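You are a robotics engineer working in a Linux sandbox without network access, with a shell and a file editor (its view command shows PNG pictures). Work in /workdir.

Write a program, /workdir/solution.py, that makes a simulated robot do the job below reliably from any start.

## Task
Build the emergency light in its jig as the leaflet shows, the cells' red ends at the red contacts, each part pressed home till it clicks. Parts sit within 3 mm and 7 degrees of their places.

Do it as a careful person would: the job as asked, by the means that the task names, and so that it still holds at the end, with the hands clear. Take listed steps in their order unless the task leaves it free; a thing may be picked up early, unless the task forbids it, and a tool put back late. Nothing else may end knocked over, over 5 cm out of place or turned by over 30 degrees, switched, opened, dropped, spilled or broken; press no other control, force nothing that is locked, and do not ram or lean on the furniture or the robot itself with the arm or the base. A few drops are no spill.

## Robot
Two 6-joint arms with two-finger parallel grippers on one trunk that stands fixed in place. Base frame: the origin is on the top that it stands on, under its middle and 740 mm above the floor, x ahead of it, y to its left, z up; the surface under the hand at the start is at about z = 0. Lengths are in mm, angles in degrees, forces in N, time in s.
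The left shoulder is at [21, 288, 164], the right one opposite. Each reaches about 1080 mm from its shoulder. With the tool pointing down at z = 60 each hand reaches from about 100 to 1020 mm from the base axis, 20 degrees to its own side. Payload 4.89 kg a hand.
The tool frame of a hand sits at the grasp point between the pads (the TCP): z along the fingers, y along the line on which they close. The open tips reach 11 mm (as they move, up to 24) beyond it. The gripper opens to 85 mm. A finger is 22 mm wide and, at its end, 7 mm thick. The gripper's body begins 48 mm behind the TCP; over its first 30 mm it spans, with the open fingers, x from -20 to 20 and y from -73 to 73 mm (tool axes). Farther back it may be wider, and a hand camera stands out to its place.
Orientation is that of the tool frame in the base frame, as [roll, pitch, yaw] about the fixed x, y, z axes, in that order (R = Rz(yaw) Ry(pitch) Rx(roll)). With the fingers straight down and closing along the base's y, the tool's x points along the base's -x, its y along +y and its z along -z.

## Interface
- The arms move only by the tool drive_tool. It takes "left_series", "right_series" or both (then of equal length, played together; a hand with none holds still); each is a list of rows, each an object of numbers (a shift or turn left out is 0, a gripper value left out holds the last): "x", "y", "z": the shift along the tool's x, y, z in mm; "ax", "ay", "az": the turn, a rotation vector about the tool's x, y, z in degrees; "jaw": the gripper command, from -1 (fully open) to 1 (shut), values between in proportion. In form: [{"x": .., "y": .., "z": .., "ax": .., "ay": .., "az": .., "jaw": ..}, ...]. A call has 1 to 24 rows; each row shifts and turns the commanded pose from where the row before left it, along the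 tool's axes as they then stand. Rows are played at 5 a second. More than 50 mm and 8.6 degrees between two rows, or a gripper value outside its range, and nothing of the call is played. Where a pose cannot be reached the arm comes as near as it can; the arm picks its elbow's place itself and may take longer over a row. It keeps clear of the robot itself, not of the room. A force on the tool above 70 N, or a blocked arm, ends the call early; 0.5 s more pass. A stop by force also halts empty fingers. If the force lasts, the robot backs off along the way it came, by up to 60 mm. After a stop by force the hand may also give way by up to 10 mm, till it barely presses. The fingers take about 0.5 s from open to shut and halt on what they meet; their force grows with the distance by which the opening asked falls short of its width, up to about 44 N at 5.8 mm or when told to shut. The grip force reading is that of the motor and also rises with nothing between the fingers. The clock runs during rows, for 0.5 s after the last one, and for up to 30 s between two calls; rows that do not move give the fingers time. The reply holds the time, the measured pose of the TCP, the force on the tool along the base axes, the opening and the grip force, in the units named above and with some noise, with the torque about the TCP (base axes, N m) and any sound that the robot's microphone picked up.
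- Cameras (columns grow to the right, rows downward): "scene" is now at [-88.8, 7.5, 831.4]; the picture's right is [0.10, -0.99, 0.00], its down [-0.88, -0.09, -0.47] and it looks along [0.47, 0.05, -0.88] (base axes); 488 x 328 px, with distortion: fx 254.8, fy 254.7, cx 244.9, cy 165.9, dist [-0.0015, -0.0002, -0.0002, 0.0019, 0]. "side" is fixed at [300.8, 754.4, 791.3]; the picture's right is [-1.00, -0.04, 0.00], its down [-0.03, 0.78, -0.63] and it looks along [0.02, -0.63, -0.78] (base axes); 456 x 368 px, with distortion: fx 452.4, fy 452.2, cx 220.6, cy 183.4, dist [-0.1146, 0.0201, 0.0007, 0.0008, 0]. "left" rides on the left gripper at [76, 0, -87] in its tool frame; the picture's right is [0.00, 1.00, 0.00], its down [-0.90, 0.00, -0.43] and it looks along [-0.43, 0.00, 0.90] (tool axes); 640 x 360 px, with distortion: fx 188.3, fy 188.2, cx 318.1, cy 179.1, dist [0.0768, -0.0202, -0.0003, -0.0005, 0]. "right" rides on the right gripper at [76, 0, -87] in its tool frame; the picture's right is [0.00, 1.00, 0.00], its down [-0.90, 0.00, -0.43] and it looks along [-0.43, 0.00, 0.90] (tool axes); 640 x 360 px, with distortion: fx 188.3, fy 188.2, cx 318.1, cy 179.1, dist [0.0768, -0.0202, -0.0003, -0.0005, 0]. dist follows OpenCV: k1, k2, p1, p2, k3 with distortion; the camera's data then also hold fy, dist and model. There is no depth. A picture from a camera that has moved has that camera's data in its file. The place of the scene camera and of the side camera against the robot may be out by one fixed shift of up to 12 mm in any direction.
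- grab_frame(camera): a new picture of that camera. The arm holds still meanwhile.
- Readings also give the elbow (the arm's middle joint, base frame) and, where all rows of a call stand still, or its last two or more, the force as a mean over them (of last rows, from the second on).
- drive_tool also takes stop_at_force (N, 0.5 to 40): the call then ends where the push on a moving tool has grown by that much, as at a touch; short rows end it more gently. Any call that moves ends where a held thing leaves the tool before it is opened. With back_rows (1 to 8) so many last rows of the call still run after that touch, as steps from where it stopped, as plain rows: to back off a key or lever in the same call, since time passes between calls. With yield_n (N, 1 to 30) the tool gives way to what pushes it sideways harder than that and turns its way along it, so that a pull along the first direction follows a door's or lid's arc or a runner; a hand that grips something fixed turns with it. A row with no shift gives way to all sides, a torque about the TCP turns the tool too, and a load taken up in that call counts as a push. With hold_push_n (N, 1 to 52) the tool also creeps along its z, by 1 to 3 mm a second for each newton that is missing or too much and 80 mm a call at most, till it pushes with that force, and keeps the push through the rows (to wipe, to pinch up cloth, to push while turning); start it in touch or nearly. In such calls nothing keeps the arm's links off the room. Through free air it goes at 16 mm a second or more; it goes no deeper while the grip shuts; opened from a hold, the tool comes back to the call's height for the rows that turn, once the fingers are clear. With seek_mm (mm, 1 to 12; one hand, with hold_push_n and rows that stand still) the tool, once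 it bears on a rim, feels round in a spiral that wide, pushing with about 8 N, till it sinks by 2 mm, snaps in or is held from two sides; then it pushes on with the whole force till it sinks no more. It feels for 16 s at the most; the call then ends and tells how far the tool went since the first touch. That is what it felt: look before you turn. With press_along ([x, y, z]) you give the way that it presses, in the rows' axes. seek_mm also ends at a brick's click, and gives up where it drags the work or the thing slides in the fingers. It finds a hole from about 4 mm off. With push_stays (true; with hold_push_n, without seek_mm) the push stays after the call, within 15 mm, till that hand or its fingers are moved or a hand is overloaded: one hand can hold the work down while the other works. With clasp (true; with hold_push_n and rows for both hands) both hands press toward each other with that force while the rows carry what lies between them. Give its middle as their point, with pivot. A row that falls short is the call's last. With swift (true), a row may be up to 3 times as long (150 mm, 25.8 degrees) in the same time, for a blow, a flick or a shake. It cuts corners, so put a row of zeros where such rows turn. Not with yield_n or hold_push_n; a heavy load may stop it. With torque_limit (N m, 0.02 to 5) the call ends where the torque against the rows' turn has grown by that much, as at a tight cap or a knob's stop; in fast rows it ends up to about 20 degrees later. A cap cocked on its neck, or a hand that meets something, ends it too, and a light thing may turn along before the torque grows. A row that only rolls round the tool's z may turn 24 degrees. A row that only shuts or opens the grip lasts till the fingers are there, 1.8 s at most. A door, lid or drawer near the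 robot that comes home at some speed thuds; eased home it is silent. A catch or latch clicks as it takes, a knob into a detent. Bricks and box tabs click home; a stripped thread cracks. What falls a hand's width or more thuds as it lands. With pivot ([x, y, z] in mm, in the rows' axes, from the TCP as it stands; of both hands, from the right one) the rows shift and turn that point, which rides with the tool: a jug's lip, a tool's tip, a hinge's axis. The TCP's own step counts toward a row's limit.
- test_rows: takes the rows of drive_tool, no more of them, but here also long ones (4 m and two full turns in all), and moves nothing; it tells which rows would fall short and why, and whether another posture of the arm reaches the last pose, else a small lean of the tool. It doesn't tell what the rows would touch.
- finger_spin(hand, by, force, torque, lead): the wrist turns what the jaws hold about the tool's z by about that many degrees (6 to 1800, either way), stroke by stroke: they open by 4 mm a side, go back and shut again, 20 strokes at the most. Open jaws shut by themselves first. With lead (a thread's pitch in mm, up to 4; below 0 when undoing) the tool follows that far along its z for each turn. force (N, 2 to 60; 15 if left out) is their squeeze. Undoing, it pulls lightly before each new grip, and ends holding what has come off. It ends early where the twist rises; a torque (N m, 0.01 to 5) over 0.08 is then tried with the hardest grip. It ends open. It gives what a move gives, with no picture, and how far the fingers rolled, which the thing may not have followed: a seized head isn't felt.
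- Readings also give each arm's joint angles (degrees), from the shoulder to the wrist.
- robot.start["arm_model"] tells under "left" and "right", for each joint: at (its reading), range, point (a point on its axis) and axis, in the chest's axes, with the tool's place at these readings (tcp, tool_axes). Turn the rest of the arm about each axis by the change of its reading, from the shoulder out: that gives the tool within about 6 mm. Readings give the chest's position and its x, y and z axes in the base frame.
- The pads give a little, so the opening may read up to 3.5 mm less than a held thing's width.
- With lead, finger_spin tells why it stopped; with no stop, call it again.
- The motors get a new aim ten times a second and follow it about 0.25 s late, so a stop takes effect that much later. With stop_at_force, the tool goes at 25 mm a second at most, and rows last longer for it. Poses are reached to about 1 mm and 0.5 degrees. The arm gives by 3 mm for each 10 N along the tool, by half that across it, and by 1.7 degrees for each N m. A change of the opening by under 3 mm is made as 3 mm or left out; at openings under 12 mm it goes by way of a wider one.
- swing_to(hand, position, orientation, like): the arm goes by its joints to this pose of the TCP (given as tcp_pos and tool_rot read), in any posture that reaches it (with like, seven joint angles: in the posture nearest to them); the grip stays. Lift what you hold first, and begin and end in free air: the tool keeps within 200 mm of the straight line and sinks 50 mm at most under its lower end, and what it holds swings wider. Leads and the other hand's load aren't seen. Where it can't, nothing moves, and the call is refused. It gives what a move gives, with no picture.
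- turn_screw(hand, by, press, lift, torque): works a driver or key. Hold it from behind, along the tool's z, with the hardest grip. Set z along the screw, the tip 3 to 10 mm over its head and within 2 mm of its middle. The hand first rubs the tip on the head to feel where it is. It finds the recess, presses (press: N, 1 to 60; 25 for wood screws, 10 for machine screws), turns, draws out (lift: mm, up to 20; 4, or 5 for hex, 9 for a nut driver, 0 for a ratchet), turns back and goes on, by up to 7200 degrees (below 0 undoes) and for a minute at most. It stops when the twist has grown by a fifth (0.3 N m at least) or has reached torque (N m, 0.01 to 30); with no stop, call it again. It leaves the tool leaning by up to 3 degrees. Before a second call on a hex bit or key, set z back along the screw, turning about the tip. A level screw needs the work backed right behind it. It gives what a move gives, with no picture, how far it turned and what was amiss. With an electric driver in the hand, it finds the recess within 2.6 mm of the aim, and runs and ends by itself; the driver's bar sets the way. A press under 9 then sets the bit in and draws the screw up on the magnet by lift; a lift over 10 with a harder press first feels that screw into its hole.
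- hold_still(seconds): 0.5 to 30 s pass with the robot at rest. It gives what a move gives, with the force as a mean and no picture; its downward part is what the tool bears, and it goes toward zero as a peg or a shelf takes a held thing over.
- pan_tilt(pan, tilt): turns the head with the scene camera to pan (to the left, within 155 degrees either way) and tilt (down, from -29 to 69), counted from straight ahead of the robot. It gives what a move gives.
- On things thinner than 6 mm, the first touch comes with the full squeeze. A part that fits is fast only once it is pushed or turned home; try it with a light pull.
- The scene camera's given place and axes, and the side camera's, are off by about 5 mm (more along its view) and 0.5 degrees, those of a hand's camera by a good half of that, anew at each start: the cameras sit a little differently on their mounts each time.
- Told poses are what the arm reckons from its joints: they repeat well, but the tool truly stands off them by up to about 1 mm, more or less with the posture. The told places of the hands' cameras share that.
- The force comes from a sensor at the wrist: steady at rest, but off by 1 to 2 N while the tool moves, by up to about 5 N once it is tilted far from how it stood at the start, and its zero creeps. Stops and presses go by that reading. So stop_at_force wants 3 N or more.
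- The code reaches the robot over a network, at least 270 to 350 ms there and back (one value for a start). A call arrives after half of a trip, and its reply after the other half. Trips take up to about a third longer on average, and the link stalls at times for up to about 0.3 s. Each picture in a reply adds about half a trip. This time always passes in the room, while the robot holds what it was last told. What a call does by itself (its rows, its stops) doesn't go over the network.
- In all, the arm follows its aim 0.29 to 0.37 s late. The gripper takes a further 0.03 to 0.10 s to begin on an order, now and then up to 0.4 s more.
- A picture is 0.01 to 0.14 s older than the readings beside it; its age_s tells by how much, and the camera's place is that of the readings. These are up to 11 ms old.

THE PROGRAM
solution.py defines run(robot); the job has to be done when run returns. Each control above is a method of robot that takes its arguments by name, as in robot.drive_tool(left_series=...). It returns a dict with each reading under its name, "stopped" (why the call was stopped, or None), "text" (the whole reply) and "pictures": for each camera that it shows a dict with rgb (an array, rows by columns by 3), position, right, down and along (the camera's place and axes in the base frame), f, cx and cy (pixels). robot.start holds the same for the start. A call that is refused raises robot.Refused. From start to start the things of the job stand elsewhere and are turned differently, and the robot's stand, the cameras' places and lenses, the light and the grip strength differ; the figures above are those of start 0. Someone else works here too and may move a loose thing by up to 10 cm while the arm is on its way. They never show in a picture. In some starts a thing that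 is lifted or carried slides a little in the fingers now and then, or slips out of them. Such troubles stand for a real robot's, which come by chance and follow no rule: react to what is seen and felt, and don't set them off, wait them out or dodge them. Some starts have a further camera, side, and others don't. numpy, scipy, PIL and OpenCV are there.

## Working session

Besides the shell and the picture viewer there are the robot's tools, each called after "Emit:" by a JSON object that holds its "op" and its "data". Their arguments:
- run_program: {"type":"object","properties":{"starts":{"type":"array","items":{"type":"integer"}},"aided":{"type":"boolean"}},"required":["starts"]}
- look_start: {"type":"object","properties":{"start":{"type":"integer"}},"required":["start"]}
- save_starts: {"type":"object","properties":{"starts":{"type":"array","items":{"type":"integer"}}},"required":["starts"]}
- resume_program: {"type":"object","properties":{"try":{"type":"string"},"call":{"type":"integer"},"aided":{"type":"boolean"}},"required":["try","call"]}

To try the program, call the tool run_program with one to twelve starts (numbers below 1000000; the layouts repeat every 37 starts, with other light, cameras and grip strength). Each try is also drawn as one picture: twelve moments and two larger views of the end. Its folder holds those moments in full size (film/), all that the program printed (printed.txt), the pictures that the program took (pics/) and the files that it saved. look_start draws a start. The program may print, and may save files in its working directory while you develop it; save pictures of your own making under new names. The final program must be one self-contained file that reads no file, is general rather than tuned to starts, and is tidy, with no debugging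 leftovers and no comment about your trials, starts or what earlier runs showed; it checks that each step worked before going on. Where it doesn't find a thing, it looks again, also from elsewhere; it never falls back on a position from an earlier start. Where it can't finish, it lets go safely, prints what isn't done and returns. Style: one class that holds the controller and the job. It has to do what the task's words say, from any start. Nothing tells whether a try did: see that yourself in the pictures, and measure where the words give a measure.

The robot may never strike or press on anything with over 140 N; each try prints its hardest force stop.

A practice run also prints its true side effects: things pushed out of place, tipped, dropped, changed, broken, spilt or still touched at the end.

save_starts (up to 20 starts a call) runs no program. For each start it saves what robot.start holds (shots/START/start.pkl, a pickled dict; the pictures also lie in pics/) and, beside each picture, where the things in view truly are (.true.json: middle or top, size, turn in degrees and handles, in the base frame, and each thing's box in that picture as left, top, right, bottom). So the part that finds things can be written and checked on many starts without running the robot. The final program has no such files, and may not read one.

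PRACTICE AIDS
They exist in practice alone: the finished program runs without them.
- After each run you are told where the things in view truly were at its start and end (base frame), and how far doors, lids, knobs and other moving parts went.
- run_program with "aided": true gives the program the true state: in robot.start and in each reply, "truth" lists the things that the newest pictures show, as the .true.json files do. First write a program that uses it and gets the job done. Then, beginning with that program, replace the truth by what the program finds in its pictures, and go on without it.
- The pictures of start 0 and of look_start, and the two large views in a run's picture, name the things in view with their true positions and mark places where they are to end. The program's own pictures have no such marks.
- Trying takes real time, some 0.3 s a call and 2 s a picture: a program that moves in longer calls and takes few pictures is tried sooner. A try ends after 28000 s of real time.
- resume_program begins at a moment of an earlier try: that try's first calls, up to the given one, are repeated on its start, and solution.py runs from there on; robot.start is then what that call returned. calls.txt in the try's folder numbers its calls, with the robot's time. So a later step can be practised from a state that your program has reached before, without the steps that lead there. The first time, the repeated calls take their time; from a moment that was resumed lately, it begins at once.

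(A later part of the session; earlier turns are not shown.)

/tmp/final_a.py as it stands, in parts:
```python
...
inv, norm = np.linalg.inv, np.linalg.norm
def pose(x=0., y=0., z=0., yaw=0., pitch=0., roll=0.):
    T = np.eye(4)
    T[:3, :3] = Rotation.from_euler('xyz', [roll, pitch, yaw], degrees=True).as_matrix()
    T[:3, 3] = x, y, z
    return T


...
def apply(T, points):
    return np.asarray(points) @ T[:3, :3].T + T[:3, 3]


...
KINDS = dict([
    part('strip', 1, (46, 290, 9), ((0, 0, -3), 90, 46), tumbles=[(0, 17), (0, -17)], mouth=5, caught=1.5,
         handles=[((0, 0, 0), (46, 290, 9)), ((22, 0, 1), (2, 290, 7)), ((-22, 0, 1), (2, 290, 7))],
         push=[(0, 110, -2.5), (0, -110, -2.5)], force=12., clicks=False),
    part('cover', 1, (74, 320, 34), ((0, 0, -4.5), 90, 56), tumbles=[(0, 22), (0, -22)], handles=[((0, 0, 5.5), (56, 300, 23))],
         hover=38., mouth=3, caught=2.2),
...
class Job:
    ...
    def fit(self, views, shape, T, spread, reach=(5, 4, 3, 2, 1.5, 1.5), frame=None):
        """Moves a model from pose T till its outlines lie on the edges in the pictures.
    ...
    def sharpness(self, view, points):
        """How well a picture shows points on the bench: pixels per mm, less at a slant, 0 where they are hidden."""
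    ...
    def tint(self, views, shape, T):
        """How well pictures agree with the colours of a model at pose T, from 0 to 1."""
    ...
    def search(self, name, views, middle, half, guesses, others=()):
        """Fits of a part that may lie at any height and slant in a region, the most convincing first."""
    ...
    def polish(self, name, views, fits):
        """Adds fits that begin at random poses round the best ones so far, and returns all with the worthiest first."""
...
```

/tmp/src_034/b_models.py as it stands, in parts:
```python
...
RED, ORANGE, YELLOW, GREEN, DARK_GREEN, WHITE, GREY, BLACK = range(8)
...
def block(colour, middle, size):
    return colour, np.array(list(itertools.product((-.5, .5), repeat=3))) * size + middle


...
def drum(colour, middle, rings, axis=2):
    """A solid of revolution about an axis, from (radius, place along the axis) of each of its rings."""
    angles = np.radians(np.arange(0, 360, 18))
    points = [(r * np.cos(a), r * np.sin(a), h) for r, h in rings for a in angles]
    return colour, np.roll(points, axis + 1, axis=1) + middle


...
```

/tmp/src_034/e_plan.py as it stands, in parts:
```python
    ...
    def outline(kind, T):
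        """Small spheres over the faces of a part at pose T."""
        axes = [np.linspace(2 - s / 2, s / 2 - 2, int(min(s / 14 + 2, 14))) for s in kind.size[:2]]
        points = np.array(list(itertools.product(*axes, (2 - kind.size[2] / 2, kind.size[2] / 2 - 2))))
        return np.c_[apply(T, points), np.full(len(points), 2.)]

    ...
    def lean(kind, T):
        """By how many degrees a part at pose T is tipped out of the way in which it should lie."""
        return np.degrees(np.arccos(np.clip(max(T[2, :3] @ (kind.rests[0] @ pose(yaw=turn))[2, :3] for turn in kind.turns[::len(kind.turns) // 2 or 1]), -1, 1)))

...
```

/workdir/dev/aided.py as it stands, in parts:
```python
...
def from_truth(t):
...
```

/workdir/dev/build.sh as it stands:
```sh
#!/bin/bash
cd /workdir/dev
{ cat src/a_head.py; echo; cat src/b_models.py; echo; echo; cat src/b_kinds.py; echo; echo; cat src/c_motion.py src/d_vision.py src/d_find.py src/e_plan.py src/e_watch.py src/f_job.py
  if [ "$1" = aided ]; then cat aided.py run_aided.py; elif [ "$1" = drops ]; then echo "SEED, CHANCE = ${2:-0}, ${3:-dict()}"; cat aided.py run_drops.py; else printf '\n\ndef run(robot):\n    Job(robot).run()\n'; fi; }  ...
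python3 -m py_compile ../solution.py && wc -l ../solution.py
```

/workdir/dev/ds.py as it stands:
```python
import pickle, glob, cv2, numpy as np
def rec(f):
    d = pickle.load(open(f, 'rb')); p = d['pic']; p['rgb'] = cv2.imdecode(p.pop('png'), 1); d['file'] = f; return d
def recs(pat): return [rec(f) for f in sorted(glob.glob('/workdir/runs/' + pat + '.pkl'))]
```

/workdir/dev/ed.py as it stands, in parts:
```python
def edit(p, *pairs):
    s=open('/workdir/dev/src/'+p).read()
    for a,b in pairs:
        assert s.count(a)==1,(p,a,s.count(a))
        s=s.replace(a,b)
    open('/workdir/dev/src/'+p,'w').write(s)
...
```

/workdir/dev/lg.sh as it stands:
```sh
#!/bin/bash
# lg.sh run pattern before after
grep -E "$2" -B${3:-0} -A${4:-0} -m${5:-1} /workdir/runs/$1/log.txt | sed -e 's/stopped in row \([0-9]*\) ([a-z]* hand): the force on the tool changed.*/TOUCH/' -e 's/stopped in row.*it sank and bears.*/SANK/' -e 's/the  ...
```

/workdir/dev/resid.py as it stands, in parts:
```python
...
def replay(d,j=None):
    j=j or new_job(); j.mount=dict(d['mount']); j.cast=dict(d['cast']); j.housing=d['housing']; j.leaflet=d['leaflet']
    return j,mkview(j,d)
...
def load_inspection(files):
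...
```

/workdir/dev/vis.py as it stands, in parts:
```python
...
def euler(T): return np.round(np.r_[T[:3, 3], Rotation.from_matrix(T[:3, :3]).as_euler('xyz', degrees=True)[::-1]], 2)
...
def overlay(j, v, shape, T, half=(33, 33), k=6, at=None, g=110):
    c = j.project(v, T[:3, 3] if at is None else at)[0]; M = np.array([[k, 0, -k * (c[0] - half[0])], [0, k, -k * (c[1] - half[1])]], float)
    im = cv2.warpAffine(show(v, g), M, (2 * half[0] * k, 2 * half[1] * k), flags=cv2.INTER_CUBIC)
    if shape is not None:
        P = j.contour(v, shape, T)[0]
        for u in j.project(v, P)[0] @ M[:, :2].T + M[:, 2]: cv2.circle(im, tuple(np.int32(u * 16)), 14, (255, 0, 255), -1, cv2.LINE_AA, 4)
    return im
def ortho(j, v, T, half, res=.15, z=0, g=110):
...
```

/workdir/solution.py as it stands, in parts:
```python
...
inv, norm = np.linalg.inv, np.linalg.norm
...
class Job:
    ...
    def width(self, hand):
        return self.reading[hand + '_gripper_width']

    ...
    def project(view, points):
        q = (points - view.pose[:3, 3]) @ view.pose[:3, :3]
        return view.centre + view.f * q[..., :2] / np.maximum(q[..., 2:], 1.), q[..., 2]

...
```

```bash
cd /workdir/dev; cat resid.py | head -100; cat vis.py
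```

```text
exec(open('vis.py').read())
import collections
def truthpose(d,name,near):
    c=[from_truth(t)[1] for t in d['truth'] if from_truth(t)[0]==name]
    return min(c,key=lambda P:norm(P[:3,3]-near[:3,3])) if c else None
def resid(j,v,shape,T,acc,reach=3):
    P,N,C,L=j.contour(v,shape,T)
    if not len(P): return
    off,st,gain=j.edges(v,P,N,C,reach); loc=apply(inv(T),P); n=N@T[:3,:3]
    for p,nn,c,o,s,g in zip(loc,n,C,off,st,gain):
        a=np.argmax(abs(nn))
        if abs(nn[a])>.85: acc[(int(c),'xyz'[a]+'-+'[int(nn[a]>0)],int(round(p[a]/3)*3))].append((o/norm(g),s,p[a]))
def report(acc):
    for k in sorted(acc):
        a=np.array(acc[k]); g=a[a[:,1]>.3]
        if len(a)>12: print('  ',k,len(a),'at %.1f'%a[:,2].mean(),'off %.2f sd %.2f'%(np.median(g[:,0]),g[:,0].std()) if len(g) else '', 'str %.2f'%a[:,1].mean())
def replay(d,j=None):
    j=j or new_job(); j.mount=dict(d['mount']); j.cast=dict(d['cast']); j.housing=d['housing']; j.leaflet=d['leaflet']
    return j,mkview(j,d)
np.set_printoptions(precision=2,suppress=True,linewidth=160)
def truemount(run,hand,names=('grommet','board','fuse','terminal','cell','cap','dome','stand','rest','strip')):
    j=new_job(); A=[];b=[]
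    for f in sorted(glob.glob(f'/workdir/runs/{run}/v*.pkl')):
        if not any(k in f for k in('inspect','locate','look_round')): continue
        d=rec(f)
        if d['hand']!=hand: continue
        j,v=replay(d,j); last=d['mount'][hand]
        for t in d['truth']:
            n,T=from_truth(t)
            if n not in names or T[2,3]>14 or (abs(T[0,3]-d['housing'][0,3])<40 and abs(T[1,3]-d['housing'][1,3])<170): continue
            if j.sharpness(v,T[None,:3,3]+UP*12)[0]<.45: continue
            if n=='cell': T[2,3]=13 if T[2,3]>10 else 7
            F=j.fit([v],KINDS[n].shape,T,(2,2,.01,.01,.01,3),(3,2,1.5,1.5))
            if F.support<.6: continue
            e=F.pose[:3,3]-T[:3,3]; q=v.pose[:3,:3].T@(T[:3,3]-v.pose[:3,3]); ray=(T[:3,3]+UP*4-v.pose[:3,3]); Pm=np.eye(3)-np.outer(ray/ray[2],UP)
            fq=v.pose[:3,:3].T@(T[:3,3]-v.tool[:3,3]-v.tool[:3,2]*5)
            J=np.c_[v.pose[:3,:3], v.pose[:3,:3]@np.array([np.cross(a,fq) for a in np.eye(3)]).T*np.pi/180, np.eye(3)]
            A.append((Pm@J)[:2]); b.append(e[:2])
    A=np.vstack(A); b=np.concatenate(b); pri=np.diag(.5/np.array([2,2,2,.5,.5,.5,1,1,1]))
    x=np.linalg.lstsq(np.vstack([A,pri]),np.r_[b,np.zeros(9)],rcond=None)[0]
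    print(run,hand[0],len(b)//2,'shift',x[:3],'rot',x[3:6],'arm',x[6:],'rms %.2f -> %.2f'%(b.std(),(b-A@x).std()),'mount',last[:3,3])
def surveys(run):
    out=[]; cur=[]
    for f in sorted(glob.glob(f'/workdir/runs/{run}/v*.pkl')):
        if any(k in f for k in ('overview','survey','look_round')):
            if 'overview' in f and cur and 'overview' not in cur[-1]: out.append(cur); cur=[]
            cur.append(f)
        elif cur: out.append(cur); cur=[]
    if cur: out.append(cur)
    return [c for c in out if len(c)>3]
def load_survey(run,k=0,n=99):
    ds=[rec(f) for f in surveys(run)[k][:n]]; j=new_job(); views=[]
    for d in ds:
        d['mount']=ds[-1]['mount']; d['cast']=ds[-1]['cast']; j,v=replay(d,j); views.append(v)
    truth={}
    for d in ds:
        for t in d['truth']: truth[t['name']+str(t['centre'])]=from_truth(t)
    j.things=[Record(name=a,pose=b,seated=True) for a,b,c in ds[-1]['things'] if c]
    return j,views,list(truth.values())
def stock_report(run,k=0,n=99,only=None,disturbed=()):
    j,views,truth=load_survey(run,k,n); ch=j.bench_chart(views); out=[]; j.disturbed=set(disturbed)
    for name,k in KINDS.items():
        want=k.count-sum(t.name==name for t in j.things)
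        if not want: continue
        old=j.finds; got=[]
        j.finds=lambda *a:(got.extend(old(*a)),list(got))[1]
        fits=j.pick_out(ch,name,want); j.finds=old
        c=[P for n,P in truth if n==name]
        dist=lambda f:min([norm(P[:2,3]-f.pose[:2,3]) for P in c]+[999])
        false=sorted([f for f in got if dist(f)>25 and c],key=lambda f:-f.merit)
        t=lambda f:'%d/%d'%(f.merit*100,f.support*100)
        bad=len(fits)<want or any(dist(f)>8 and c or f.merit<.95 for f in fits) or false and false[0].merit>min([f.merit for f in fits]+[9])-.15
        if bad or not only: out.append(name[:5]+' '+','.join(t(f)+('!%d@%d,%d'%(dist(f),*f.pose[:2,3]) if dist(f)>6 and c else '') for f in fits)+(' MISSING' if len(fits)<want else '')+(f' (x{t(false[0])})' if false else ''))
    print(run,len(views),' '.join(out)); return j,ch
def inspections(run):
    out=[]; cur=[]
    for f in sorted(glob.glob(f'/workdir/runs/{run}/v*.pkl'))+['_']:
        if '_inspect_' in f and (not cur or cur[-1].split('_')[-1]==f.split('_')[-1]): cur.append(f)
        else:
            if cur: out.append(cur)
            cur=[f] if '_inspect_' in f else []
    return out
def load_inspection(files):
    ds=[rec(f) for f in files]; j=new_job(); views=[]
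    for d in ds: j,v=replay(d,j); views.append(v)
    d=ds[0]; j.assembly=model(d['assembly'],2.5); j.disturbed=d['disturbed']
    j.things=[Record(name=a,pose=b,seated=c,flat=True,failed=set(),attempts=0) for a,b,c in d['things']]
    thing=next(t for t in j.things if t.name==d['thing'][0] and np.allclose(t.pose,d['thing'][1]))
    c=[t for d in ds for t in d['truth'] if from_truth(t)[0]==thing.name]
    t=min(c,key=lambda t:norm(np.array(t['centre'][:2])-thing.pose[:2,3])) if c else None
    return j,views,thing,t
import pickle, glob, sys, time
exec(''.join(open(f'/workdir/dev/src/{n}.py').read() + '\n' for n in ['a_head', 'b_models', 'b_kinds', 'c_motion', 'd_vision', 'd_find', 'e_plan', 'e_watch', 'f_job']))
import cam
from ds import rec, recs
exec(open('/workdir/dev/aided.py').read().split('class Aided')[0])
def set_state(j, d):
    j.reading = {}
    for h in HANDS:
        T = d['tcp'][h]; j.reading[h + '_tcp_pos'] = T[:3, 3]; j.reading[h + '_tool_rot'] = list(Rotation.from_matrix(T[:3, :3]).as_euler('xyz', degrees=True)); j.reading[h + '_gripper_width'] = d['width'][h]
    j.base = d['base']
def new_job(): return Job(Record(Refused=KeyError, start=pickle.load(open('/workdir/shots/0/start.pkl', 'rb'))))
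def mkview(j, d): set_state(j, d); return j.view(d['hand'], d['pic'])
def job_for(run):
    j = new_job()
    for d in recs(run + '/v00[12]*'): j.calibrate(mkview(j, d))
    j.housing = recs(run + '/v003*')[0]['housing']; return j
def euler(T): return np.round(np.r_[T[:3, 3], Rotation.from_matrix(T[:3, :3]).as_euler('xyz', degrees=True)[::-1]], 2)
def show(v, g=110): return np.clip(v.rgb * g, 0, 255).astype(np.uint8)
def overlay(j, v, shape, T, half=(33, 33), k=6, at=None, g=110):
    c = j.project(v, T[:3, 3] if at is None else at)[0]; M = np.array([[k, 0, -k * (c[0] - half[0])], [0, k, -k * (c[1] - half[1])]], float)
    im = cv2.warpAffine(show(v, g), M, (2 * half[0] * k, 2 * half[1] * k), flags=cv2.INTER_CUBIC)
    if shape is not None:
        P = j.contour(v, shape, T)[0]
        for u in j.project(v, P)[0] @ M[:, :2].T + M[:, 2]: cv2.circle(im, tuple(np.int32(u * 16)), 14, (255, 0, 255), -1, cv2.LINE_AA, 4)
    return im
def ortho(j, v, T, half, res=.15, z=0, g=110):
    a, b = np.arange(half[0], -half[0], -res), np.arange(half[1], -half[1], -res); U, V = np.meshgrid(a, b, indexing='ij')
    m = j.project(v, apply(T, np.dstack([U, V, 0 * U + z])))[0].astype(np.float32); im = cv2.remap(show(v, g), m[..., 0], m[..., 1], cv2.INTER_CUBIC)
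    for x in range(-160, 161, 5):
        r = int(round((half[0] - x) / res)); c = int(round((half[1] - x) / res)); L = 10 if x % 10 == 0 else 5
        if 0 <= r < len(a): im[r, :L] = im[r, -L:] = (255, 255, 0) if x else (255, 0, 0)
        if 0 <= c < len(b): im[:L, c] = im[-L:, c] = (255, 255, 0) if x else (255, 0, 0)
    return im
```

```bash
cd /workdir/dev; export OMP_NUM_THREADS=1; cat > /tmp/x.py <<'EOF'
exec(open('resid.py').read())
fs=sorted(glob.glob('/workdir/runs/035_start100/v0*_cell.pkl')); fs=[f for f in fs if 67<=int(f.split('/')[-1][1:4])<=70]
j,views,thing,t=load_inspection(fs); print(euler(thing.pose),t)
kind=KINDS['cell']; others=[x for x in j.things if x is not thing and not x.seated]
fits=j.search('cell',views,thing.pose[:2,3],[norm(kind.size)/2+25]*2,[thing.pose],others)
for f in j.polish('cell',views,fits)[:8]: print(euler(f.pose),'sup %.2f ev %.0f trust %.2f tint %.2f'%(f.support,f.evidence,f.trust,j.tint(views,kind.shape,f.pose)))
print('search'); 
for f in fits[:10]: print(euler(f.pose),'sup %.2f ev %.0f trust %.2f merit %.2f'%(f.support,f.evidence,f.trust,f.merit))
T=from_truth(t)[1]
for P in (T,T@pose(yaw=180)):
    f=j.fit(views,kind.shape,P,(3,3,.01,.01,.01,4)); print('flat',euler(f.pose),f.support,f.evidence,j.tint(views,kind.shape,f.pose))
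d=rec(glob.glob('/workdir/runs/035_start100/v072*')[0]); j2,v=replay(d)
ims=[overlay(j,v_,None,T,half=(45,45),k=3) for v_ in views]+[overlay(j2,v,None,v.tool@d['load']['held'],half=(45,45),k=3)]
cv2.imwrite('/workdir/pics/a.png',np.hstack(ims)[...,::-1])
EOF
python3 - < /tmp/x.py
```

```text
[ 263.89 -193.34    7.     26.16   -0.     -0.  ] {'name': 'green cell', 'centre': [264.0, -193.0, 7.0], 'size': [14.0, 50.0, 14.0], 'yaw': 116.0, 'tilt': 96, 'foot_top_z': [-1.0, 15.0]}
[ 264.43 -192.55    8.     26.17   -0.03   -0.  ] sup 0.82 ev 408 trust 1.00 tint 0.70
[ 264.38 -192.49    7.86   26.15   -0.05    0.  ] sup 0.82 ev 408 trust 1.00 tint 0.70
[ 264.37 -192.44    7.85   26.15   -0.03    0.  ] sup 0.82 ev 408 trust 1.00 tint 0.71
[ 264.38 -192.47    7.78   26.15    0.      0.  ] sup 0.82 ev 407 trust 1.00 tint 0.70
[ 264.39 -192.51    7.89   26.15    0.02    0.  ] sup 0.82 ev 407 trust 1.00 tint 0.70
[ 264.36 -192.46    7.66   26.15   -0.07    0.  ] sup 0.82 ev 407 trust 1.00 tint 0.70
[ 264.39 -192.45    7.83   26.15   -0.09    0.  ] sup 0.82 ev 406 trust 1.00 tint 0.70
[ 264.35 -192.44    7.56   26.17   -0.13    0.  ] sup 0.82 ev 406 trust 1.00 tint 0.70
search
[ 264.37 -192.45    7.76   26.16   -0.1     0.  ] sup 0.81 ev 400 trust 1.00 merit 1.66
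[ 264.38 -192.5     7.8    26.17   -0.05    0.  ] sup 0.81 ev 399 trust 1.00 merit 1.52
[ 264.38 -192.48    7.98   26.16   -0.07   -0.  ] sup 0.81 ev 404 trust 1.00 merit 1.22
[ 255.68 -196.71    7.76 -153.79    0.23    0.  ] sup 0.63 ev 279 trust 1.00 merit 1.21
[ 264.39 -192.51    7.89   26.15    0.02    0.  ] sup 0.82 ev 407 trust 1.00 merit 1.12
[ 255.67 -196.73    8.14 -153.78    0.07    0.  ] sup 0.64 ev 282 trust 1.00 merit 1.12
[ 264.37 -192.45    7.76   26.14   -0.07   -0.  ] sup 0.81 ev 399 trust 1.00 merit 1.08
[ 264.36 -192.47    7.78   26.15   -0.01    0.  ] sup 0.81 ev 401 trust 1.00 merit 1.07
[ 264.43 -192.48    7.7    26.43   -1.22    0.  ] sup 0.76 ev 365 trust 1.00 merit 1.01
[ 255.66 -196.76    7.66 -153.75    0.04    0.  ] sup 0.63 ev 277 trust 1.00 merit 0.93
flat [ 263.16 -193.09    7.   -153.93   -0.     -0.  ] 0.4058721323046536 111.77641605626991 0.4816291630268097
flat [ 264.42 -192.47    7.     26.08   -0.      0.  ] 0.7733035123525688 373.23749842106054 0.6961398124694824
```

View /workdir/pics/a.png

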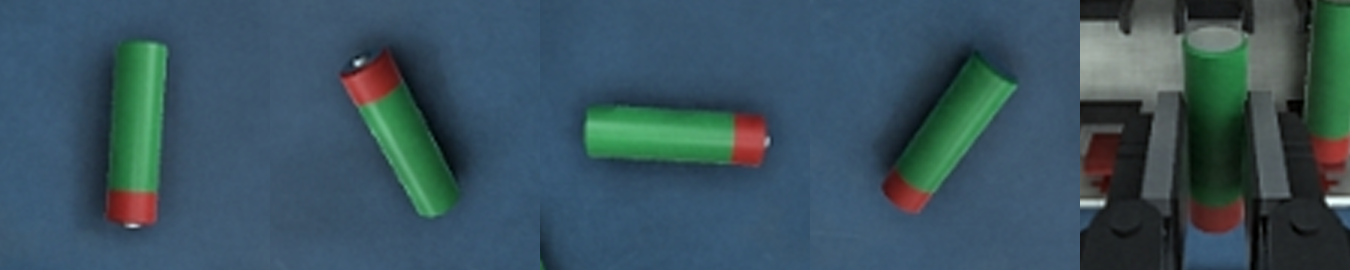

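```bash
cd /workdir/dev; export OMP_NUM_THREADS=1; cat > /tmp/x.py <<'EOF'
exec(open('resid.py').read())
fs=sorted(glob.glob('/workdir/runs/035_start100/v08*.pkl')); print([f.split('/')[-1] for f in fs])
ims=[]
for f in [glob.glob('/workdir/runs/035_start100/v079*')[0]]+fs[:5]:
    d=rec(f); j,v=replay(d); T=j.housing@pose(0,-67,0)
    s=j.sharpness(v,apply(T,[(0,0,30)]))[0]; print(f.split('/')[-1],s,[(t['centre'],t['yaw'],t['tilt']) for t in d['truth'] if 'green cell' in t['name']])
    if s>.3: ims.append(ortho(j,v,T,(45,60),res=.3,z=18))
cv2.imwrite('/workdir/pics/a.png',np.hstack(ims[:3])[...,::-1])
EOF
python3 - < /tmp/x.py
```

```text
['v080_check_leaflet_cell.pkl', 'v081_inspect_strip.pkl', 'v082_inspect_strip.pkl', 'v083_locate_strip.pkl', 'v084_sight_load_strip.pkl', 'v085_confirm_strip.pkl', 'v086_check_leaflet_strip.pkl', 'v087_inspect_cap.pkl', 'v088_locate_cap.pkl', 'v089_sight_load_cap.pkl']
v079_sight_load_cell.pkl 1.094894870535097 [([351.0, 4.0, 15.0], 88.0, 97), ([351.0, 36.0, 15.0], -90.0, 7), ([351.0, -28.0, 40.0], -90.0, 6)]
v080_check_leaflet_cell.pkl 0.0 [([351.0, 3.0, 15.0], 88.0, 97), ([351.0, 35.0, 15.0], -90.0, 7), ([351.0, -29.0, 15.0], -90.0, 7)]
v081_inspect_strip.pkl 0.7376854659453035 [([351.0, 3.0, 15.0], 88.0, 97), ([351.0, 35.0, 15.0], -90.0, 7), ([351.0, -29.0, 15.0], -90.0, 7)]
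v082_inspect_strip.pkl 0.0 [([351.0, 3.0, 15.0], 88.0, 97), ([351.0, 35.0, 15.0], -90.0, 7), ([351.0, -29.0, 15.0], -90.0, 7)]
v083_locate_strip.pkl 0.0 [([351.0, 3.0, 15.0], 88.0, 97), ([351.0, 35.0, 15.0], -90.0, 7), ([351.0, -29.0, 15.0], -90.0, 7)]
v084_sight_load_strip.pkl 0.6940418778812203 [([351.0, 3.0, 15.0], 88.0, 97), ([351.0, 35.0, 15.0], -90.0, 7), ([351.0, -29.0, 15.0], -90.0, 7)]
```

View /workdir/pics/a.png

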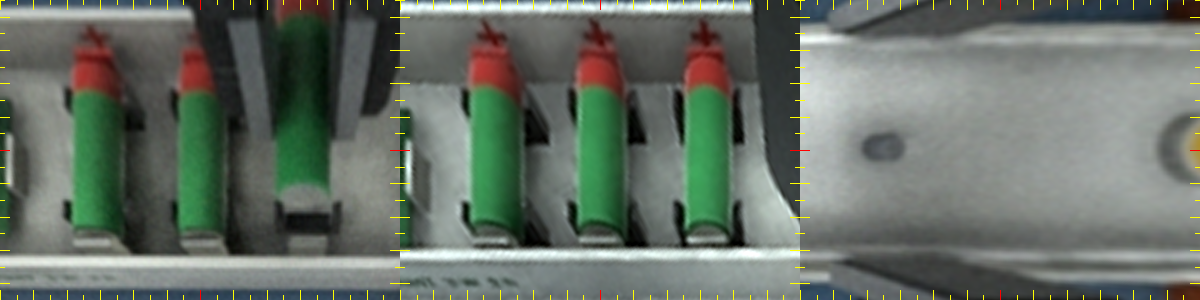

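```bash
cd /workdir/dev; for r in 101 103 105; do W=120 ./lg.sh 035_start$r "heard: pop" 6 12 | grep -v "look\|HOUSING"; echo; done
```

```text
 698.2     r 2 [350.9, -148.7, 83.6] [179.9, 0.1, 179.6] F [-0.2, -0.2, -0.1] w 30.0
 700.8     r 9 [351.0, -149.4, 60.0] [-179.6, 0.0, -179.9] F [-0.6, -0.1, 0.5] w 30.0 TOUCH
 700.8 GAP 1.5
 702.3     r 3 [351.6, -149.1, 59.6] [-179.7, 0.1, -179.9] F [-3.5, -1.8, 16.4] w 30.0
 703.9     r 3 [352.0, -149.1, 57.9] [-179.6, 0.2, -179.9] F [-3.8, -3.0, 28.4] w 29.7
 705.5     r 3 [352.0, -149.3, 57.4] [-179.7, 0.2, -179.9] F [-6.8, -6.2, 36.1] w 29.7 heard: snap
 706.6     r 1 [351.1, -149.2, 58.1] [-179.6, 0.1, -179.9] F [-1.2, -1.6, 7.5] w 29.7 heard: pop
 709.0     r 1 [351.2, -149.3, 58.2] [-179.6, 0.0, -179.9] F [-0.2, -0.2, -0.1] w 36.5
 711.2     r 6 [351.1, -149.6, 97.6] [-179.6, 0.0, -179.9] F [-0.5, 0.2, -0.3] w 36.7
 712.6     r 1 [351.1, -149.6, 97.6] [-179.6, 0.0, -179.9] F [-0.3, 0.2, -0.1] w 0.0
 714.3     r 2 [351.1, -148.6, 104.2] [179.9, 0.1, -179.9] F [0.2, -0.1, -0.4] w 0.0
 715.7     r 2 [351.1, -149.7, 103.9] [179.9, 0.1, -179.9] F [-0.2, 0.0, -0.7] w 0.0
 718.7     r 11 [351.1, -149.1, 73.6] [-179.6, 0.0, 179.6] F [-0.2, 0.1, 1.4] w 0.0 TOUCH
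 718.7 GAP 1.8
 720.3     r 3 [351.5, -149.0, 73.3] [-179.6, 0.0, 179.6] F [-3.4, -1.7, 17.0] w 0.0
 721.8     r 3 [351.3, -149.2, 72.1] [-179.5, -0.1, 179.6] F [-7.5, -4.1, 31.2] w 0.0 heard: snap
 723.0     r 1 [350.8, -149.0, 72.3] [-179.6, 0.1, 179.6] F [0.6, -0.5, 3.9] w 0.0
 725.0     r 5 [350.6, -149.1, 113.4] [-179.6, 0.0, 179.6] F [-0.1, -0.1, -0.5] w 0.0
 725.0 PRESS right 0.5 True

 662.8     r 2 [349.2, -50.8, 84.0] [179.8, -0.1, 179.7] F [0.7, 0.1, 0.1] w 29.6
 665.5     r 9 [349.1, -50.3, 59.6] [-179.7, 0.0, 179.7] F [0.9, 0.1, 1.2] w 29.6 TOUCH
 665.5 GAP 1.5
 667.2     r 3 [349.6, -49.9, 59.4] [-179.8, 0.0, 179.7] F [-1.3, -2.4, 16.1] w 29.6
 668.8     r 3 [349.8, -50.1, 58.7] [-179.7, 0.2, 179.7] F [-2.6, -5.2, 29.8] w 29.6
 670.3     r 2 [349.7, -50.2, 56.8] [-179.9, 0.2, 179.6] F [-3.8, -6.2, 31.4] w 29.6 heard: snap
 671.5     r 1 [349.1, -50.1, 57.8] [-179.7, 0.1, 179.7] F [0.4, -1.0, 6.6] w 29.6 heard: pop
 673.9     r 1 [349.2, -50.0, 57.9] [-179.7, 0.0, 179.7] F [0.6, -0.1, 0.1] w 35.9
 676.3     r 6 [348.7, -50.0, 98.3] [-179.7, 0.0, 179.7] F [0.5, -0.3, -0.3] w 35.9
 677.8     r 1 [348.7, -50.0, 98.1] [-179.7, 0.0, 179.7] F [0.7, -0.2, -0.5] w 0.0
 679.8     r 2 [348.9, -51.4, 103.1] [-179.7, 0.0, 179.7] F [0.6, -0.1, -0.5] w 0.0
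 681.2     r 2 [349.5, -49.9, 103.9] [179.8, -0.1, -179.8] F [0.4, -0.2, -0.3] w 0.0
 684.3     r 11 [349.8, -50.3, 73.1] [179.8, -0.1, -179.8] F [1.0, -0.1, 1.4] w 0.0 TOUCH
 684.3 GAP 1.3
 685.9     r 3 [350.2, -50.2, 72.8] [179.8, 0.0, -179.8] F [-1.5, -2.7, 15.9] w 0.0
 687.5     r 3 [350.2, -50.3, 71.6] [179.9, 0.0, -179.8] F [-3.5, -6.0, 29.5] w 0.0 heard: snap
 688.7     r 1 [350.0, -50.3, 71.8] [179.8, 0.1, -179.8] F [2.3, -0.3, 3.4] w 0.0
 690.8     r 5 [349.5, -50.7, 111.7] [179.8, -0.1, -179.8] F [0.6, 0.0, -0.6] w 0.0
 690.8 PRESS right 0.0 True

1395.3     r 2 [350.7, -149.5, 84.9] [180.0, 0.0, -179.5] F [0.4, -0.4, 0.3] w 29.6
1397.8     r 9 [350.7, -150.3, 60.4] [180.0, 0.0, -180.0] F [0.7, -0.5, 1.8] w 29.6 TOUCH
1397.8 GAP 1.4
1399.4     r 3 [351.5, -149.7, 60.2] [180.0, 0.1, -180.0] F [-2.3, -1.9, 17.1] w 29.6
1400.9     r 3 [351.7, -149.8, 58.5] [179.9, 0.3, -180.0] F [-4.2, -2.5, 29.1] w 29.6
1402.6     r 3 [351.9, -149.7, 57.2] [-180.0, 0.3, -180.0] F [-6.9, -2.5, 35.1] w 29.6 heard: snap
1403.8     r 1 [351.0, -150.4, 57.8] [180.0, 0.1, -180.0] F [0.2, -0.5, 3.4] w 29.6 heard: pop
1405.6     r 1 [351.1, -150.4, 57.8] [180.0, 0.0, -180.0] F [-0.2, -1.0, 0.3] w 36.0
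1407.5     r 5 [350.9, -150.5, 97.7] [180.0, 0.0, -180.0] F [-0.2, -1.2, 0.3] w 36.4
1408.9     r 1 [350.9, -150.5, 97.6] [180.0, 0.0, -180.0] F [0.0, -1.3, 0.4] w 0.0
1410.6     r 2 [350.6, -149.6, 104.2] [180.0, 0.0, -180.0] F [0.2, -1.2, -0.5] w 0.0
1411.9     r 2 [350.7, -149.6, 104.2] [180.0, 0.0, -180.0] F [0.2, -1.1, 0.1] w 0.0
1414.9     r 11 [351.5, -150.0, 73.2] [180.0, 0.0, -180.0] F [0.5, -1.0, 1.7] w 0.0 TOUCH
1414.9 GAP 1.4
1416.5     r 3 [351.8, -149.8, 72.9] [180.0, 0.0, -180.0] F [-2.9, -2.3, 16.9] w 0.0
1418.0     r 3 [351.2, -149.5, 71.8] [-179.9, 0.0, -180.0] F [-6.0, -5.1, 31.9] w 0.0 heard: snap
1419.2     r 1 [351.4, -150.3, 72.2] [179.9, 0.0, -180.0] F [0.2, 0.4, 4.0] w 0.0
1421.1     r 5 [351.0, -150.6, 113.0] [180.0, 0.0, -180.0] F [0.1, -1.0, 0.0] w 0.0
1421.1 PRESS right 0.4 True
```

```bash
cd /workdir/dev; W=150 ./lg.sh 035_start105 "strip does not enter" 62 3 | grep -v " look "; echo; W=150 ./lg.sh 035_start106 "cell has moved" 9 2;  echo; W=150 ./lg.sh 035_start115 "no hand can take" 8 2; grep -E "INSPECT cell|TAKE cell|LOCATE cell" /workdir/runs/035_start115/log.txt /workdir/runs/035_start106/log.txt | cut -c24-170
```

```text
 826.3 LOCATE strip [ 0.1 -0.3  0.8] -0.0 tilt 3 sup 0.88 len 4333
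 830.3     r 12 [267.9, -22.6, 27.0] [179.7, 0.1, -83.8] F [0.0, -1.3, 1.0] w 58.4
 832.4     r 1 [267.9, -22.3, 27.1] [179.7, 0.2, -84.0] F [-0.1, -1.1, 1.5] w 46.0
 834.5     r 4 [268.2, -22.2, 54.7] [179.7, 0.0, -84.0] F [0.5, -1.6, -0.3] w 46.0
 834.5 TAKE strip ('right', -9, 0, 7) False 37 True
 834.5 ASIDE strip
 837.2     r 6 [229.2, -10.9, 53.6] [-179.9, 2.0, -90.2] F [-0.1, -1.8, 0.2] w 46.0
 837.2 LOAD strip before [-0.  -0.4  0.7] -0.2 tilt 1 after [ 0.1 -0.4  0.7] -0.2 tilt 1 sup 0.88 len 4333 sup 0.87 len 475
 839.0     r 2 [230.3, -12.0, 53.6] [-179.9, 2.0, -90.1] F [-0.4, -1.4, 0.1] w 46.0
 841.9     r 10 [230.4, -11.6, 24.5] [-179.9, 1.9, -90.1] F [0.5, -0.7, 0.0] w 46.0 TOUCH
 841.9 GAP 0.8
 843.2     r 1 [230.4, -11.5, 24.7] [-179.9, 2.0, -90.1] F [0.3, -1.1, 0.8] w 55.2
 845.4     r 6 [229.9, -12.6, 66.7] [-179.9, 2.0, -90.1] F [0.3, -1.6, 0.7] w 55.2
 849.4     r 13 [400.5, -287.3, 429.2] [179.6, 0.0, -179.9] F [0.3, -0.6, 0.6] w 55.2
 853.7     l 15 [268.8, 8.4, 68.7] [179.7, -5.0, 150.1] F [-0.1, 0.1, 0.5] w 85.2
 858.7     l 15 [420.4, 401.0, 428.3] [-179.6, -0.1, -179.9] F [-0.1, 0.0, -0.3] w 85.2
 862.2     r 11 [280.7, -182.1, 57.7] [-179.7, -20.2, -150.3] F [-0.7, -0.9, 1.2] w 85.2
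 868.4     r 21 [207.9, -90.2, 80.9] [-179.9, 12.1, 0.2] F [-0.1, -1.3, 0.8] w 85.2
 877.7     r 32 [241.9, -109.9, 80.1] [179.8, 12.0, 119.9] F [0.5, -0.7, 0.8] w 85.2
 883.0     r 17 [242.0, -70.4, 80.7] [179.9, 12.1, -120.0] F [0.7, -1.0, 0.9] w 85.2
 883.0 INSPECT strip [ 0.1 -0.1 -0.5] -0.2 tilt 0 sup 0.18 len 4048 flat [230. -90.   5.] mytilt 0
 892.4     r 1 [242.1, -70.4, 80.7] [179.9, 12.1, -120.1] F [0.5, -1.2, 0.8] w 58.0
 894.9     r 6 [229.2, -89.9, 64.6] [180.0, -0.2, -90.2] F [0.5, -1.1, 1.2] w 58.0
 894.9 LOCATE strip [ 0.  -0.1 -0.5] -0.2 tilt 0 sup 0.81 len 4332
 898.8     r 12 [230.0, -89.8, 22.9] [180.0, -0.2, -90.2] F [0.4, -1.1, 0.8] w 58.0
 900.8     r 1 [230.4, -90.0, 23.0] [-179.9, -0.2, -90.2] F [-0.1, -0.7, 1.4] w 46.0
 902.8     r 4 [230.1, -90.2, 51.1] [-179.9, -0.2, -90.2] F [0.5, -0.8, -0.2] w 46.0
 902.8 TAKE strip ('right', 0, 0) True 10 True
 905.4     r 6 [351.8, -79.1, 79.5] [179.9, 0.3, -89.7] F [0.5, -1.0, -0.2] w 46.0
 905.4 HOUSING [-0.3  0.6  0. ] 0.2 tilt 0 sup 0.99 len 322
 905.4 LOAD strip before [-0.2 -0.3  2.1] 0.3 tilt 0 after [-0.4 -0.3  2.1] 0.4 tilt 0 sup 0.91 len 456
 907.2     r 2 [350.5, -78.9, 79.3] [179.8, -0.2, -90.2] F [0.6, -0.9, 0.0] w 46.0
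 909.8     r 9 [350.5, -79.2, 57.6] [-179.6, -0.1, -90.2] F [-0.2, -0.4, 1.7] w 46.0 TOUCH
 909.8 GAP 2.7
 911.3     r 3 [350.6, -79.2, 57.5] [-179.7, -0.1, -90.2] F [-2.1, -2.7, 12.1] w 46.0
 912.5     r 1 [350.6, -79.2, 57.5] [-179.7, -0.1, -90.2] F [-0.6, -1.3, 4.2] w 46.0
 917.5     r 1 [350.5, -81.6, 56.8] [-179.6, 0.5, -90.0] F [0.6, -0.7, 1.3] w 46.0 went [-0.2, -2.3, -0.3] SANK
 917.5 SEEK
 919.1     r 3 [350.6, -81.5, 56.8] [-179.7, 0.5, -90.0] F [-1.4, -2.2, 12.6] w 46.0
 920.2     r 1 [350.6, -81.5, 56.8] [-179.6, 0.5, -90.0] F [-0.1, -0.6, 4.3] w 46.0
 922.0     r 4 [349.9, -81.4, 79.4] [-179.6, 0.4, -90.0] F [0.8, -1.0, -0.3] w 46.0
 922.0 HOUSING [0.5 1.6 0. ] 0.2 tilt 0 sup 0.99 len 321
 922.0 LOAD strip before [-0.1 -0.6  2. ] 0.1 tilt 0 after [ 0.1 -0.6  2. ] 0.2 tilt 0 sup 0.94 len 461
 923.9     r 2 [350.6, -79.3, 78.7] [179.8, 0.0, -90.0] F [0.2, -1.7, -0.4] w 46.0
 926.4     r 8 [350.4, -79.0, 56.9] [-179.7, 0.1, -90.0] F [-0.3, -1.0, 1.8] w 46.0 TOUCH
 926.4 GAP 2.0
 927.9     r 3 [350.5, -79.0, 56.9] [-179.7, 0.1, -90.0] F [-2.1, -3.0, 12.3] w 46.0
 929.1     r 1 [350.5, -79.0, 56.9] [-179.7, 0.1, -90.0] F [-0.4, -1.9, 4.4] w 46.0
 934.2     r 1 [349.9, -81.4, 56.8] [-179.4, 0.3, -90.0] F [0.7, -0.4, 1.3] w 46.0 went [-0.6, -2.3, -0.2] SANK
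 934.2 SEEK
 935.8     r 3 [350.0, -81.3, 56.8] [-179.4, 0.3, -90.0] F [-1.8, -2.1, 12.1] w 46.0
 936.9     r 1 [350.0, -81.3, 56.8] [-179.4, 0.3, -90.0] F [-0.4, -0.5, 4.9] w 46.0
 938.7     r 4 [349.7, -81.3, 78.7] [-179.3, 0.3, -90.0] F [0.0, -1.3, -0.6] w 46.0
       SETBACK the strip does not enter its seat
 938.7 STEP
 938.7 ASIDE strip
 941.4     r 6 [229.6, -90.2, 53.1] [179.9, -0.2, -90.0] F [0.3, -1.1, 0.3] w 46.0

 413.1 STEP
 413.1 look 44 check_leaflet
 417.9     l 12 [419.5, 399.4, 430.2] [-180.0, 0.1, -180.0] F [0.3, -0.4, -0.2] w 0.0
 421.2     r 10 [514.5, -213.5, 71.3] [-180.0, -5.0, 180.0] F [0.3, -0.1, 0.0] w 85.3
 421.2 look 45 inspect
 421.2 INSPECT cell [ 0.  -0.2 -0. ] 0.6 tilt 0 sup 0.73 len 194 flat [ 472. -213.    7.] mytilt 0
 423.6     r 1 [514.6, -213.5, 71.4] [-180.0, -4.9, 180.0] F [0.3, 0.1, -0.2] w 26.5
 425.6     r 3 [472.5, -213.4, 68.2] [179.9, 0.0, 170.5] F [1.0, 0.0, -0.2] w 26.5
 425.6 look 46 locate
       SETBACK the cell has moved
 425.6 LOCATE cell [-59.    1.8  -0. ] 0.6 tilt 55 sup 0.05 len 190
 425.6 STEP

 429.3     r 1 [351.1, -46.5, 34.2] [-179.9, -0.5, -179.9] F [-0.1, -0.2, 0.2] w 20.4
 431.3     r 5 [351.6, -46.5, 76.1] [-179.9, -0.5, -180.0] F [0.2, 0.7, 0.3] w 20.4
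 431.3 HOME cell True
 431.3 STEP
 431.3 look 49 check_leaflet
 435.1     r 8 [339.2, -270.0, 64.3] [179.9, -20.0, -179.6] F [-0.3, 1.5, -0.4] w 85.2
 435.1 look 50 inspect
 435.1 INSPECT cell [-0.4 -0.2 -6. ] 0.2 tilt 7 sup 0.90 len 174 flat [ 279. -270.    7.] mytilt 0
       SETBACK no hand can take the cell
 435.1 STEP
 439.0     l 1 [419.2, 399.5, 431.0] [179.9, 0.2, -179.8] F [-0.1, 0.0, 0.2] w 84.9
115/log.txt: 365.4 INSPECT cell [ 0.2 -0.2 -0. ] 0.4 tilt 0 sup 0.79 len 182 flat [ 490. -200.    7.] mytilt 0
115/log.txt: 372.7 LOCATE cell [ 0.2 -0.2  0. ] 0.4 tilt 0 sup 0.52 len 371
115/log.txt: 380.1 TAKE cell ('right', 0, 0) True 12 True
115/log.txt: 401.8 INSPECT cell [ 0.8 -0.2 -0. ] 0.3 tilt 0 sup 0.79 len 182 flat [ 393. -255.    7.] mytilt 0
115/log.txt: 407.2 LOCATE cell [ 0.7 -0.1 -0. ] 0.3 tilt 0 sup 0.59 len 371
115/log.txt: 414.7 TAKE cell ('right', 0, 0) True 11 True
115/log.txt: 435.1 INSPECT cell [-0.4 -0.2 -6. ] 0.2 tilt 7 sup 0.90 len 174 flat [ 279. -270.    7.] mytilt 0
115/log.txt: 536.1 INSPECT cell [ 0.1 -0.2  0. ] 0.2 tilt 7 sup 0.75 len 723 flat [ 279. -270.   13.] mytilt 0
115/log.txt: 543.5 LOCATE cell [ 0.1 -0.2  0. ] 0.2 tilt 7 sup 0.72 len 906
115/log.txt: 550.8 TAKE cell ('right', 0, 0) True 26 True
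106/log.txt: 421.2 INSPECT cell [ 0.  -0.2 -0. ] 0.6 tilt 0 sup 0.73 len 194 flat [ 472. -213.    7.] mytilt 0
106/log.txt: 425.6 LOCATE cell [-59.    1.8  -0. ] 0.6 tilt 55 sup 0.05 len 190
106/log.txt: 522.4 INSPECT cell [0.2 0.4 0. ] 0.6 tilt 55 sup 0.40 len 753 flat [ 531. -215.    7.] mytilt 0
106/log.txt: 530.1 LOCATE cell [0.2 0.5 0. ] 0.6 tilt 55 sup 0.36 len 943
106/log.txt: 537.4 TAKE cell ('right', 0, 0) True 11 True
106/log.txt: 578.4 INSPECT cell [-0.2  0.2  0. ] -0.2 tilt 0 sup 0.33 len 742 flat [ 523. -252.    7.] mytilt 0
106/log.txt: 586.7 LOCATE cell [-0.2  0.2  0. ] -0.2 tilt 0 sup 0.36 len 909
106/log.txt: 594.1 TAKE cell ('right', 180, 0) True 12 True
106/log.txt: 638.0 INSPECT cell [-0.2 -0.3  0. ] 0.5 tilt 0 sup 0.48 len 755 flat [ 454. -322.    7.] mytilt 0
106/log.txt: 648.1 LOCATE cell [-0.1 -0.3  0. ] 0.5 tilt 0 sup 0.42 len 944
106/log.txt: 655.6 TAKE cell ('right', 0, 0) True 8 True
```

```bash
cd /workdir/dev; ./build.sh; cat > /tmp/u.py <<'EOF'
import ast,collections
src=open('/workdir/solution.py').read(); t=ast.parse(src)
use=collections.Counter()
for n in ast.walk(t):
    if isinstance(n,ast.Name) and isinstance(n.ctx,ast.Load): use[n.id]+=1
    if isinstance(n,ast.Attribute) and isinstance(n.ctx,ast.Load): use[n.attr]+=1
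for n in ast.walk(t):
    if isinstance(n,(ast.FunctionDef,ast.ClassDef)) and not use[n.name] and n.name not in('__init__',): print('unused def',n.name)
    if isinstance(n,ast.Attribute) and isinstance(n.ctx,ast.Store) and not use[n.attr]: print('unused attr',n.attr,n.lineno)
    if isinstance(n,ast.Call) and getattr(n.func,'id','')=='Record':
        for k in n.keywords:
            if k.arg and not use[k.arg]: print('unused field',k.arg,n.lineno)
for n in t.body:
    if isinstance(n,ast.Assign):
        for m in ast.walk(n.targets[0]):
            if isinstance(m,ast.Name) and not use[m.id]: print('unused const',m.id)
for f in ast.walk(t):
    if isinstance(f,ast.FunctionDef):
        loads={n.id for n in ast.walk(f) if isinstance(n,ast.Name) and isinstance(n.ctx,ast.Load)}
        st={n.id for n in ast.walk(f) if isinstance(n,ast.Name) and isinstance(n.ctx,ast.Store)}|{a.arg for a in f.args.args}
        if st-loads-{'_'}: print('unused local',f.name,st-loads-{'_'})
for i,l in enumerate(src.split('\n'),1):
    if len(l)>140: print(i,len(l),l.strip()[:200])
EOF
python3 /tmp/u.py; grep -n "#" ../solution.py; grep -n "print(" ../solution.py | cut -c1-140
```

```text
1551 ../solution.py
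unused local matches {'score'}
129 142 samples += [np.r_[a + (b - a) * (k + .5) / count, (b - a) / count, index, starts[-1] + face_of[[i, j]]] for k in range(count)]
161 145 'board': [block(DARK_GREEN, (0, 0, -8.5), (44, 50, 2)), block(YELLOW, (0, 0, 1), (24.5, 20, 17)), block(BLACK, (0, 0, 1.1), (8, 20.2, 17.2))]
965 161 return np.degrees(np.arccos(np.clip(max(T[2, :3] @ (kind.rests[0] @ pose(yaw=turn))[2, :3] for turn in kind.turns[::len(kind.turns) // 2 or 1]), -1, 1)))
1036 141 for T, posture, free, gap, sight in zip(poses, postures, room, body, open_sight) if free > 3 and gap > 5 and sight > 0]
1098 141 """Finds all loose things anew, in the pictures or among fits of fallen parts. Returns spots to look at for those not surely seen."""
1166 143 on_rest = any((abs(apply(inv(t.pose), thing.pose[:3, 3])) < KINDS['rest'].size / 2 + 5).all() for t in self.things if t.name == 'rest')
1239 150 shades = [cv2.remap(view.rgb[..., 0], self.project(view, spots)[0].astype(np.float32)[None], None, cv2.INTER_LINEAR)[0] for view in views]
1243 145 fits = [self.fit(views, KINDS['grommet'].shape, grommet.pose @ pose(pitch=turn), (3, 3, .01, .01, .01, 4)) for turn in (0, 90, 180, 270)]
1300 141 self.load = Record(hand=hand, thing=thing, held=held, width=self.width(hand), slack=9, spheres=self.outline(KINDS[thing.name], held))
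81:# Colours are told apart in pictures that are balanced so that the mat has the colour MAT everywhere.
157:# Each part is described as it sits in the housing, about the middle of its bounding box: x points away
158:# from the robot, y to the left, z up.
271:    # ---- The arms ----
470:    # ---- Pictures ----
555:    # ---- Fitting models to pictures ----
639:    # ---- Finding things ----
846:    # ---- Choosing grasps ----
1020:    # ---- Keeping track of the bench ----
1278:    # ---- Handling the parts ----
1451:    # ---- The job ----
1518:                print(f'Trying again: {setback}.')
1536:                print(f'While clearing the hands: {trouble}.')
1544:            print('The emergency light is built.')
1546:            print(f'Stopped: {trouble}. Not fitted: {", ".join(name for name, _ in left)}.')
```

```bash
cd /workdir/dev; cat > /tmp/e3.py <<'EOF'
exec(open('ed.py').read())
edit('b_models.py',
("""                samples += [np.r_[a + (b - a) * (k + .5) / count, (b - a) / count, index, starts[-1] + face_of[[i, j]]] for k in range(count)]
""",
"""                sides = starts[-1] + face_of[[i, j]]
                samples += [np.r_[a + (b - a) * (k + .5) / count, (b - a) / count, index, sides] for k in range(count)]
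"""))
edit('b_kinds.py',
("""block(YELLOW, (0, 0, 1), (24.5, 20, 17)), block(BLACK, (0, 0, 1.1), (8, 20.2, 17.2))]
    + [drum(GREY""",
"""block(YELLOW, (0, 0, 1), (24.5, 20, 17))]
    + [block(BLACK, (0, 0, 1.1), (8, 20.2, 17.2))] + [drum(GREY"""))
edit('e_plan.py',
("""        return np.degrees(np.arccos(np.clip(max(T[2, :3] @ (kind.rests[0] @ pose(yaw=turn))[2, :3] for turn in kind.turns[::len(kind.turns) // 2 or 1]), -1, 1)))
""",
"""        ups = [(kind.rests[0] @ pose(yaw=turn))[2, :3] for turn in kind.turns if turn % 180 == 0]
        return np.degrees(np.arccos(np.clip(max(T[2, :3] @ up for up in ups), -1, 1)))
"""))
edit('e_watch.py',
("""                      for T, posture, free, gap, sight in zip(poses, postures, room, body, open_sight) if free > 3 and gap > 5 and sight > 0]
""",
"""                      for T, posture, free, gap, sight in zip(poses, postures, room, body, open_sight)
                      if free > 3 and gap > 5 and sight > 0]
"""),
('''"""Finds all loose things anew, in the pictures or among fits of fallen parts. Returns spots to look at for those not surely seen."""''',
 '''"""Finds all loose things anew, in the pictures or among fits of fallen parts. Returns spots to look at for unsure ones."""'''),
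("""        on_rest = any((abs(apply(inv(t.pose), thing.pose[:3, 3])) < KINDS['rest'].size / 2 + 5).all() for t in self.things if t.name == 'rest')
""",
"""        on_rest = any((abs(apply(inv(t.pose), thing.pose[:3, 3])) < KINDS['rest'].size / 2 + 5).all()
                      for t in self.things if t.name == 'rest')
"""),
("""            shades = [cv2.remap(view.rgb[..., 0], self.project(view, spots)[0].astype(np.float32)[None], None, cv2.INTER_LINEAR)[0] for view in views]
""",
"""            shades = [cv2.remap(view.rgb[..., 0], self.project(view, spots)[0].astype(np.float32)[None], None, cv2.INTER_LINEAR)[0]
                      for view in views]
"""),
("""        fits = [self.fit(views, KINDS['grommet'].shape, grommet.pose @ pose(pitch=turn), (3, 3, .01, .01, .01, 4)) for turn in (0, 90, 180, 270)]
""",
"""        fits = [self.fit(views, KINDS['grommet'].shape, grommet.pose @ pose(pitch=turn), (3, 3, .01, .01, .01, 4))
                for turn in (0, 90, 180, 270)]
"""))
edit('f_job.py',
("""        self.load = Record(hand=hand, thing=thing, held=held, width=self.width(hand), slack=9, spheres=self.outline(KINDS[thing.name], held))
""",
"""        spheres = self.outline(KINDS[thing.name], held)
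        self.load = Record(hand=hand, thing=thing, held=held, width=self.width(hand), slack=9, spheres=spheres)
"""))
EOF
cp ../solution.py /tmp/before_tidy.py; python3 /tmp/e3.py; ./build.sh; python3 /tmp/u.py; cat > /tmp/x.py <<'EOF'
import numpy as np
A={};B={}
exec(open('/tmp/before_tidy.py').read(),A); exec(open('/workdir/solution.py').read(),B)
r=np.random.default_rng(0)
for n in A['KINDS']:
    a,b=A['KINDS'][n],B['KINDS'][n]
    assert all(np.array_equal(getattr(a.shape,k),getattr(b.shape,k)) for k in('points','steps','faces','planes','colours'))
    for _ in range(20):
        T=A['pose'](0,0,0,*r.uniform(-180,180,3)); assert abs(A['Job'].lean(a,T)-B['Job'].lean(b,T))<1e-9
print('same')
EOF
python3 /tmp/x.py; sed -n 1,12p ../solution.py; cp ../solution.py /tmp/final_b.py; rm -rf /tmp/src_036; cp -r src /tmp/src_036
```

```text
1558 ../solution.py
unused local matches {'score'}
same
"""Builds the emergency light in its jig, following the leaflet.

The hand cameras find every thing by fitting a small solid model of it. Each part is then carried to
its seat by whichever hand can do so, if need be by way of a free spot on the bench, and is pressed
till it clicks. Lengths are in mm and angles in degrees; poses are 4 x 4 matrices in the base frame.
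"""
import itertools
from types import SimpleNamespace as Record

import cv2
import numpy as np
from scipy.spatial import ConvexHull
```

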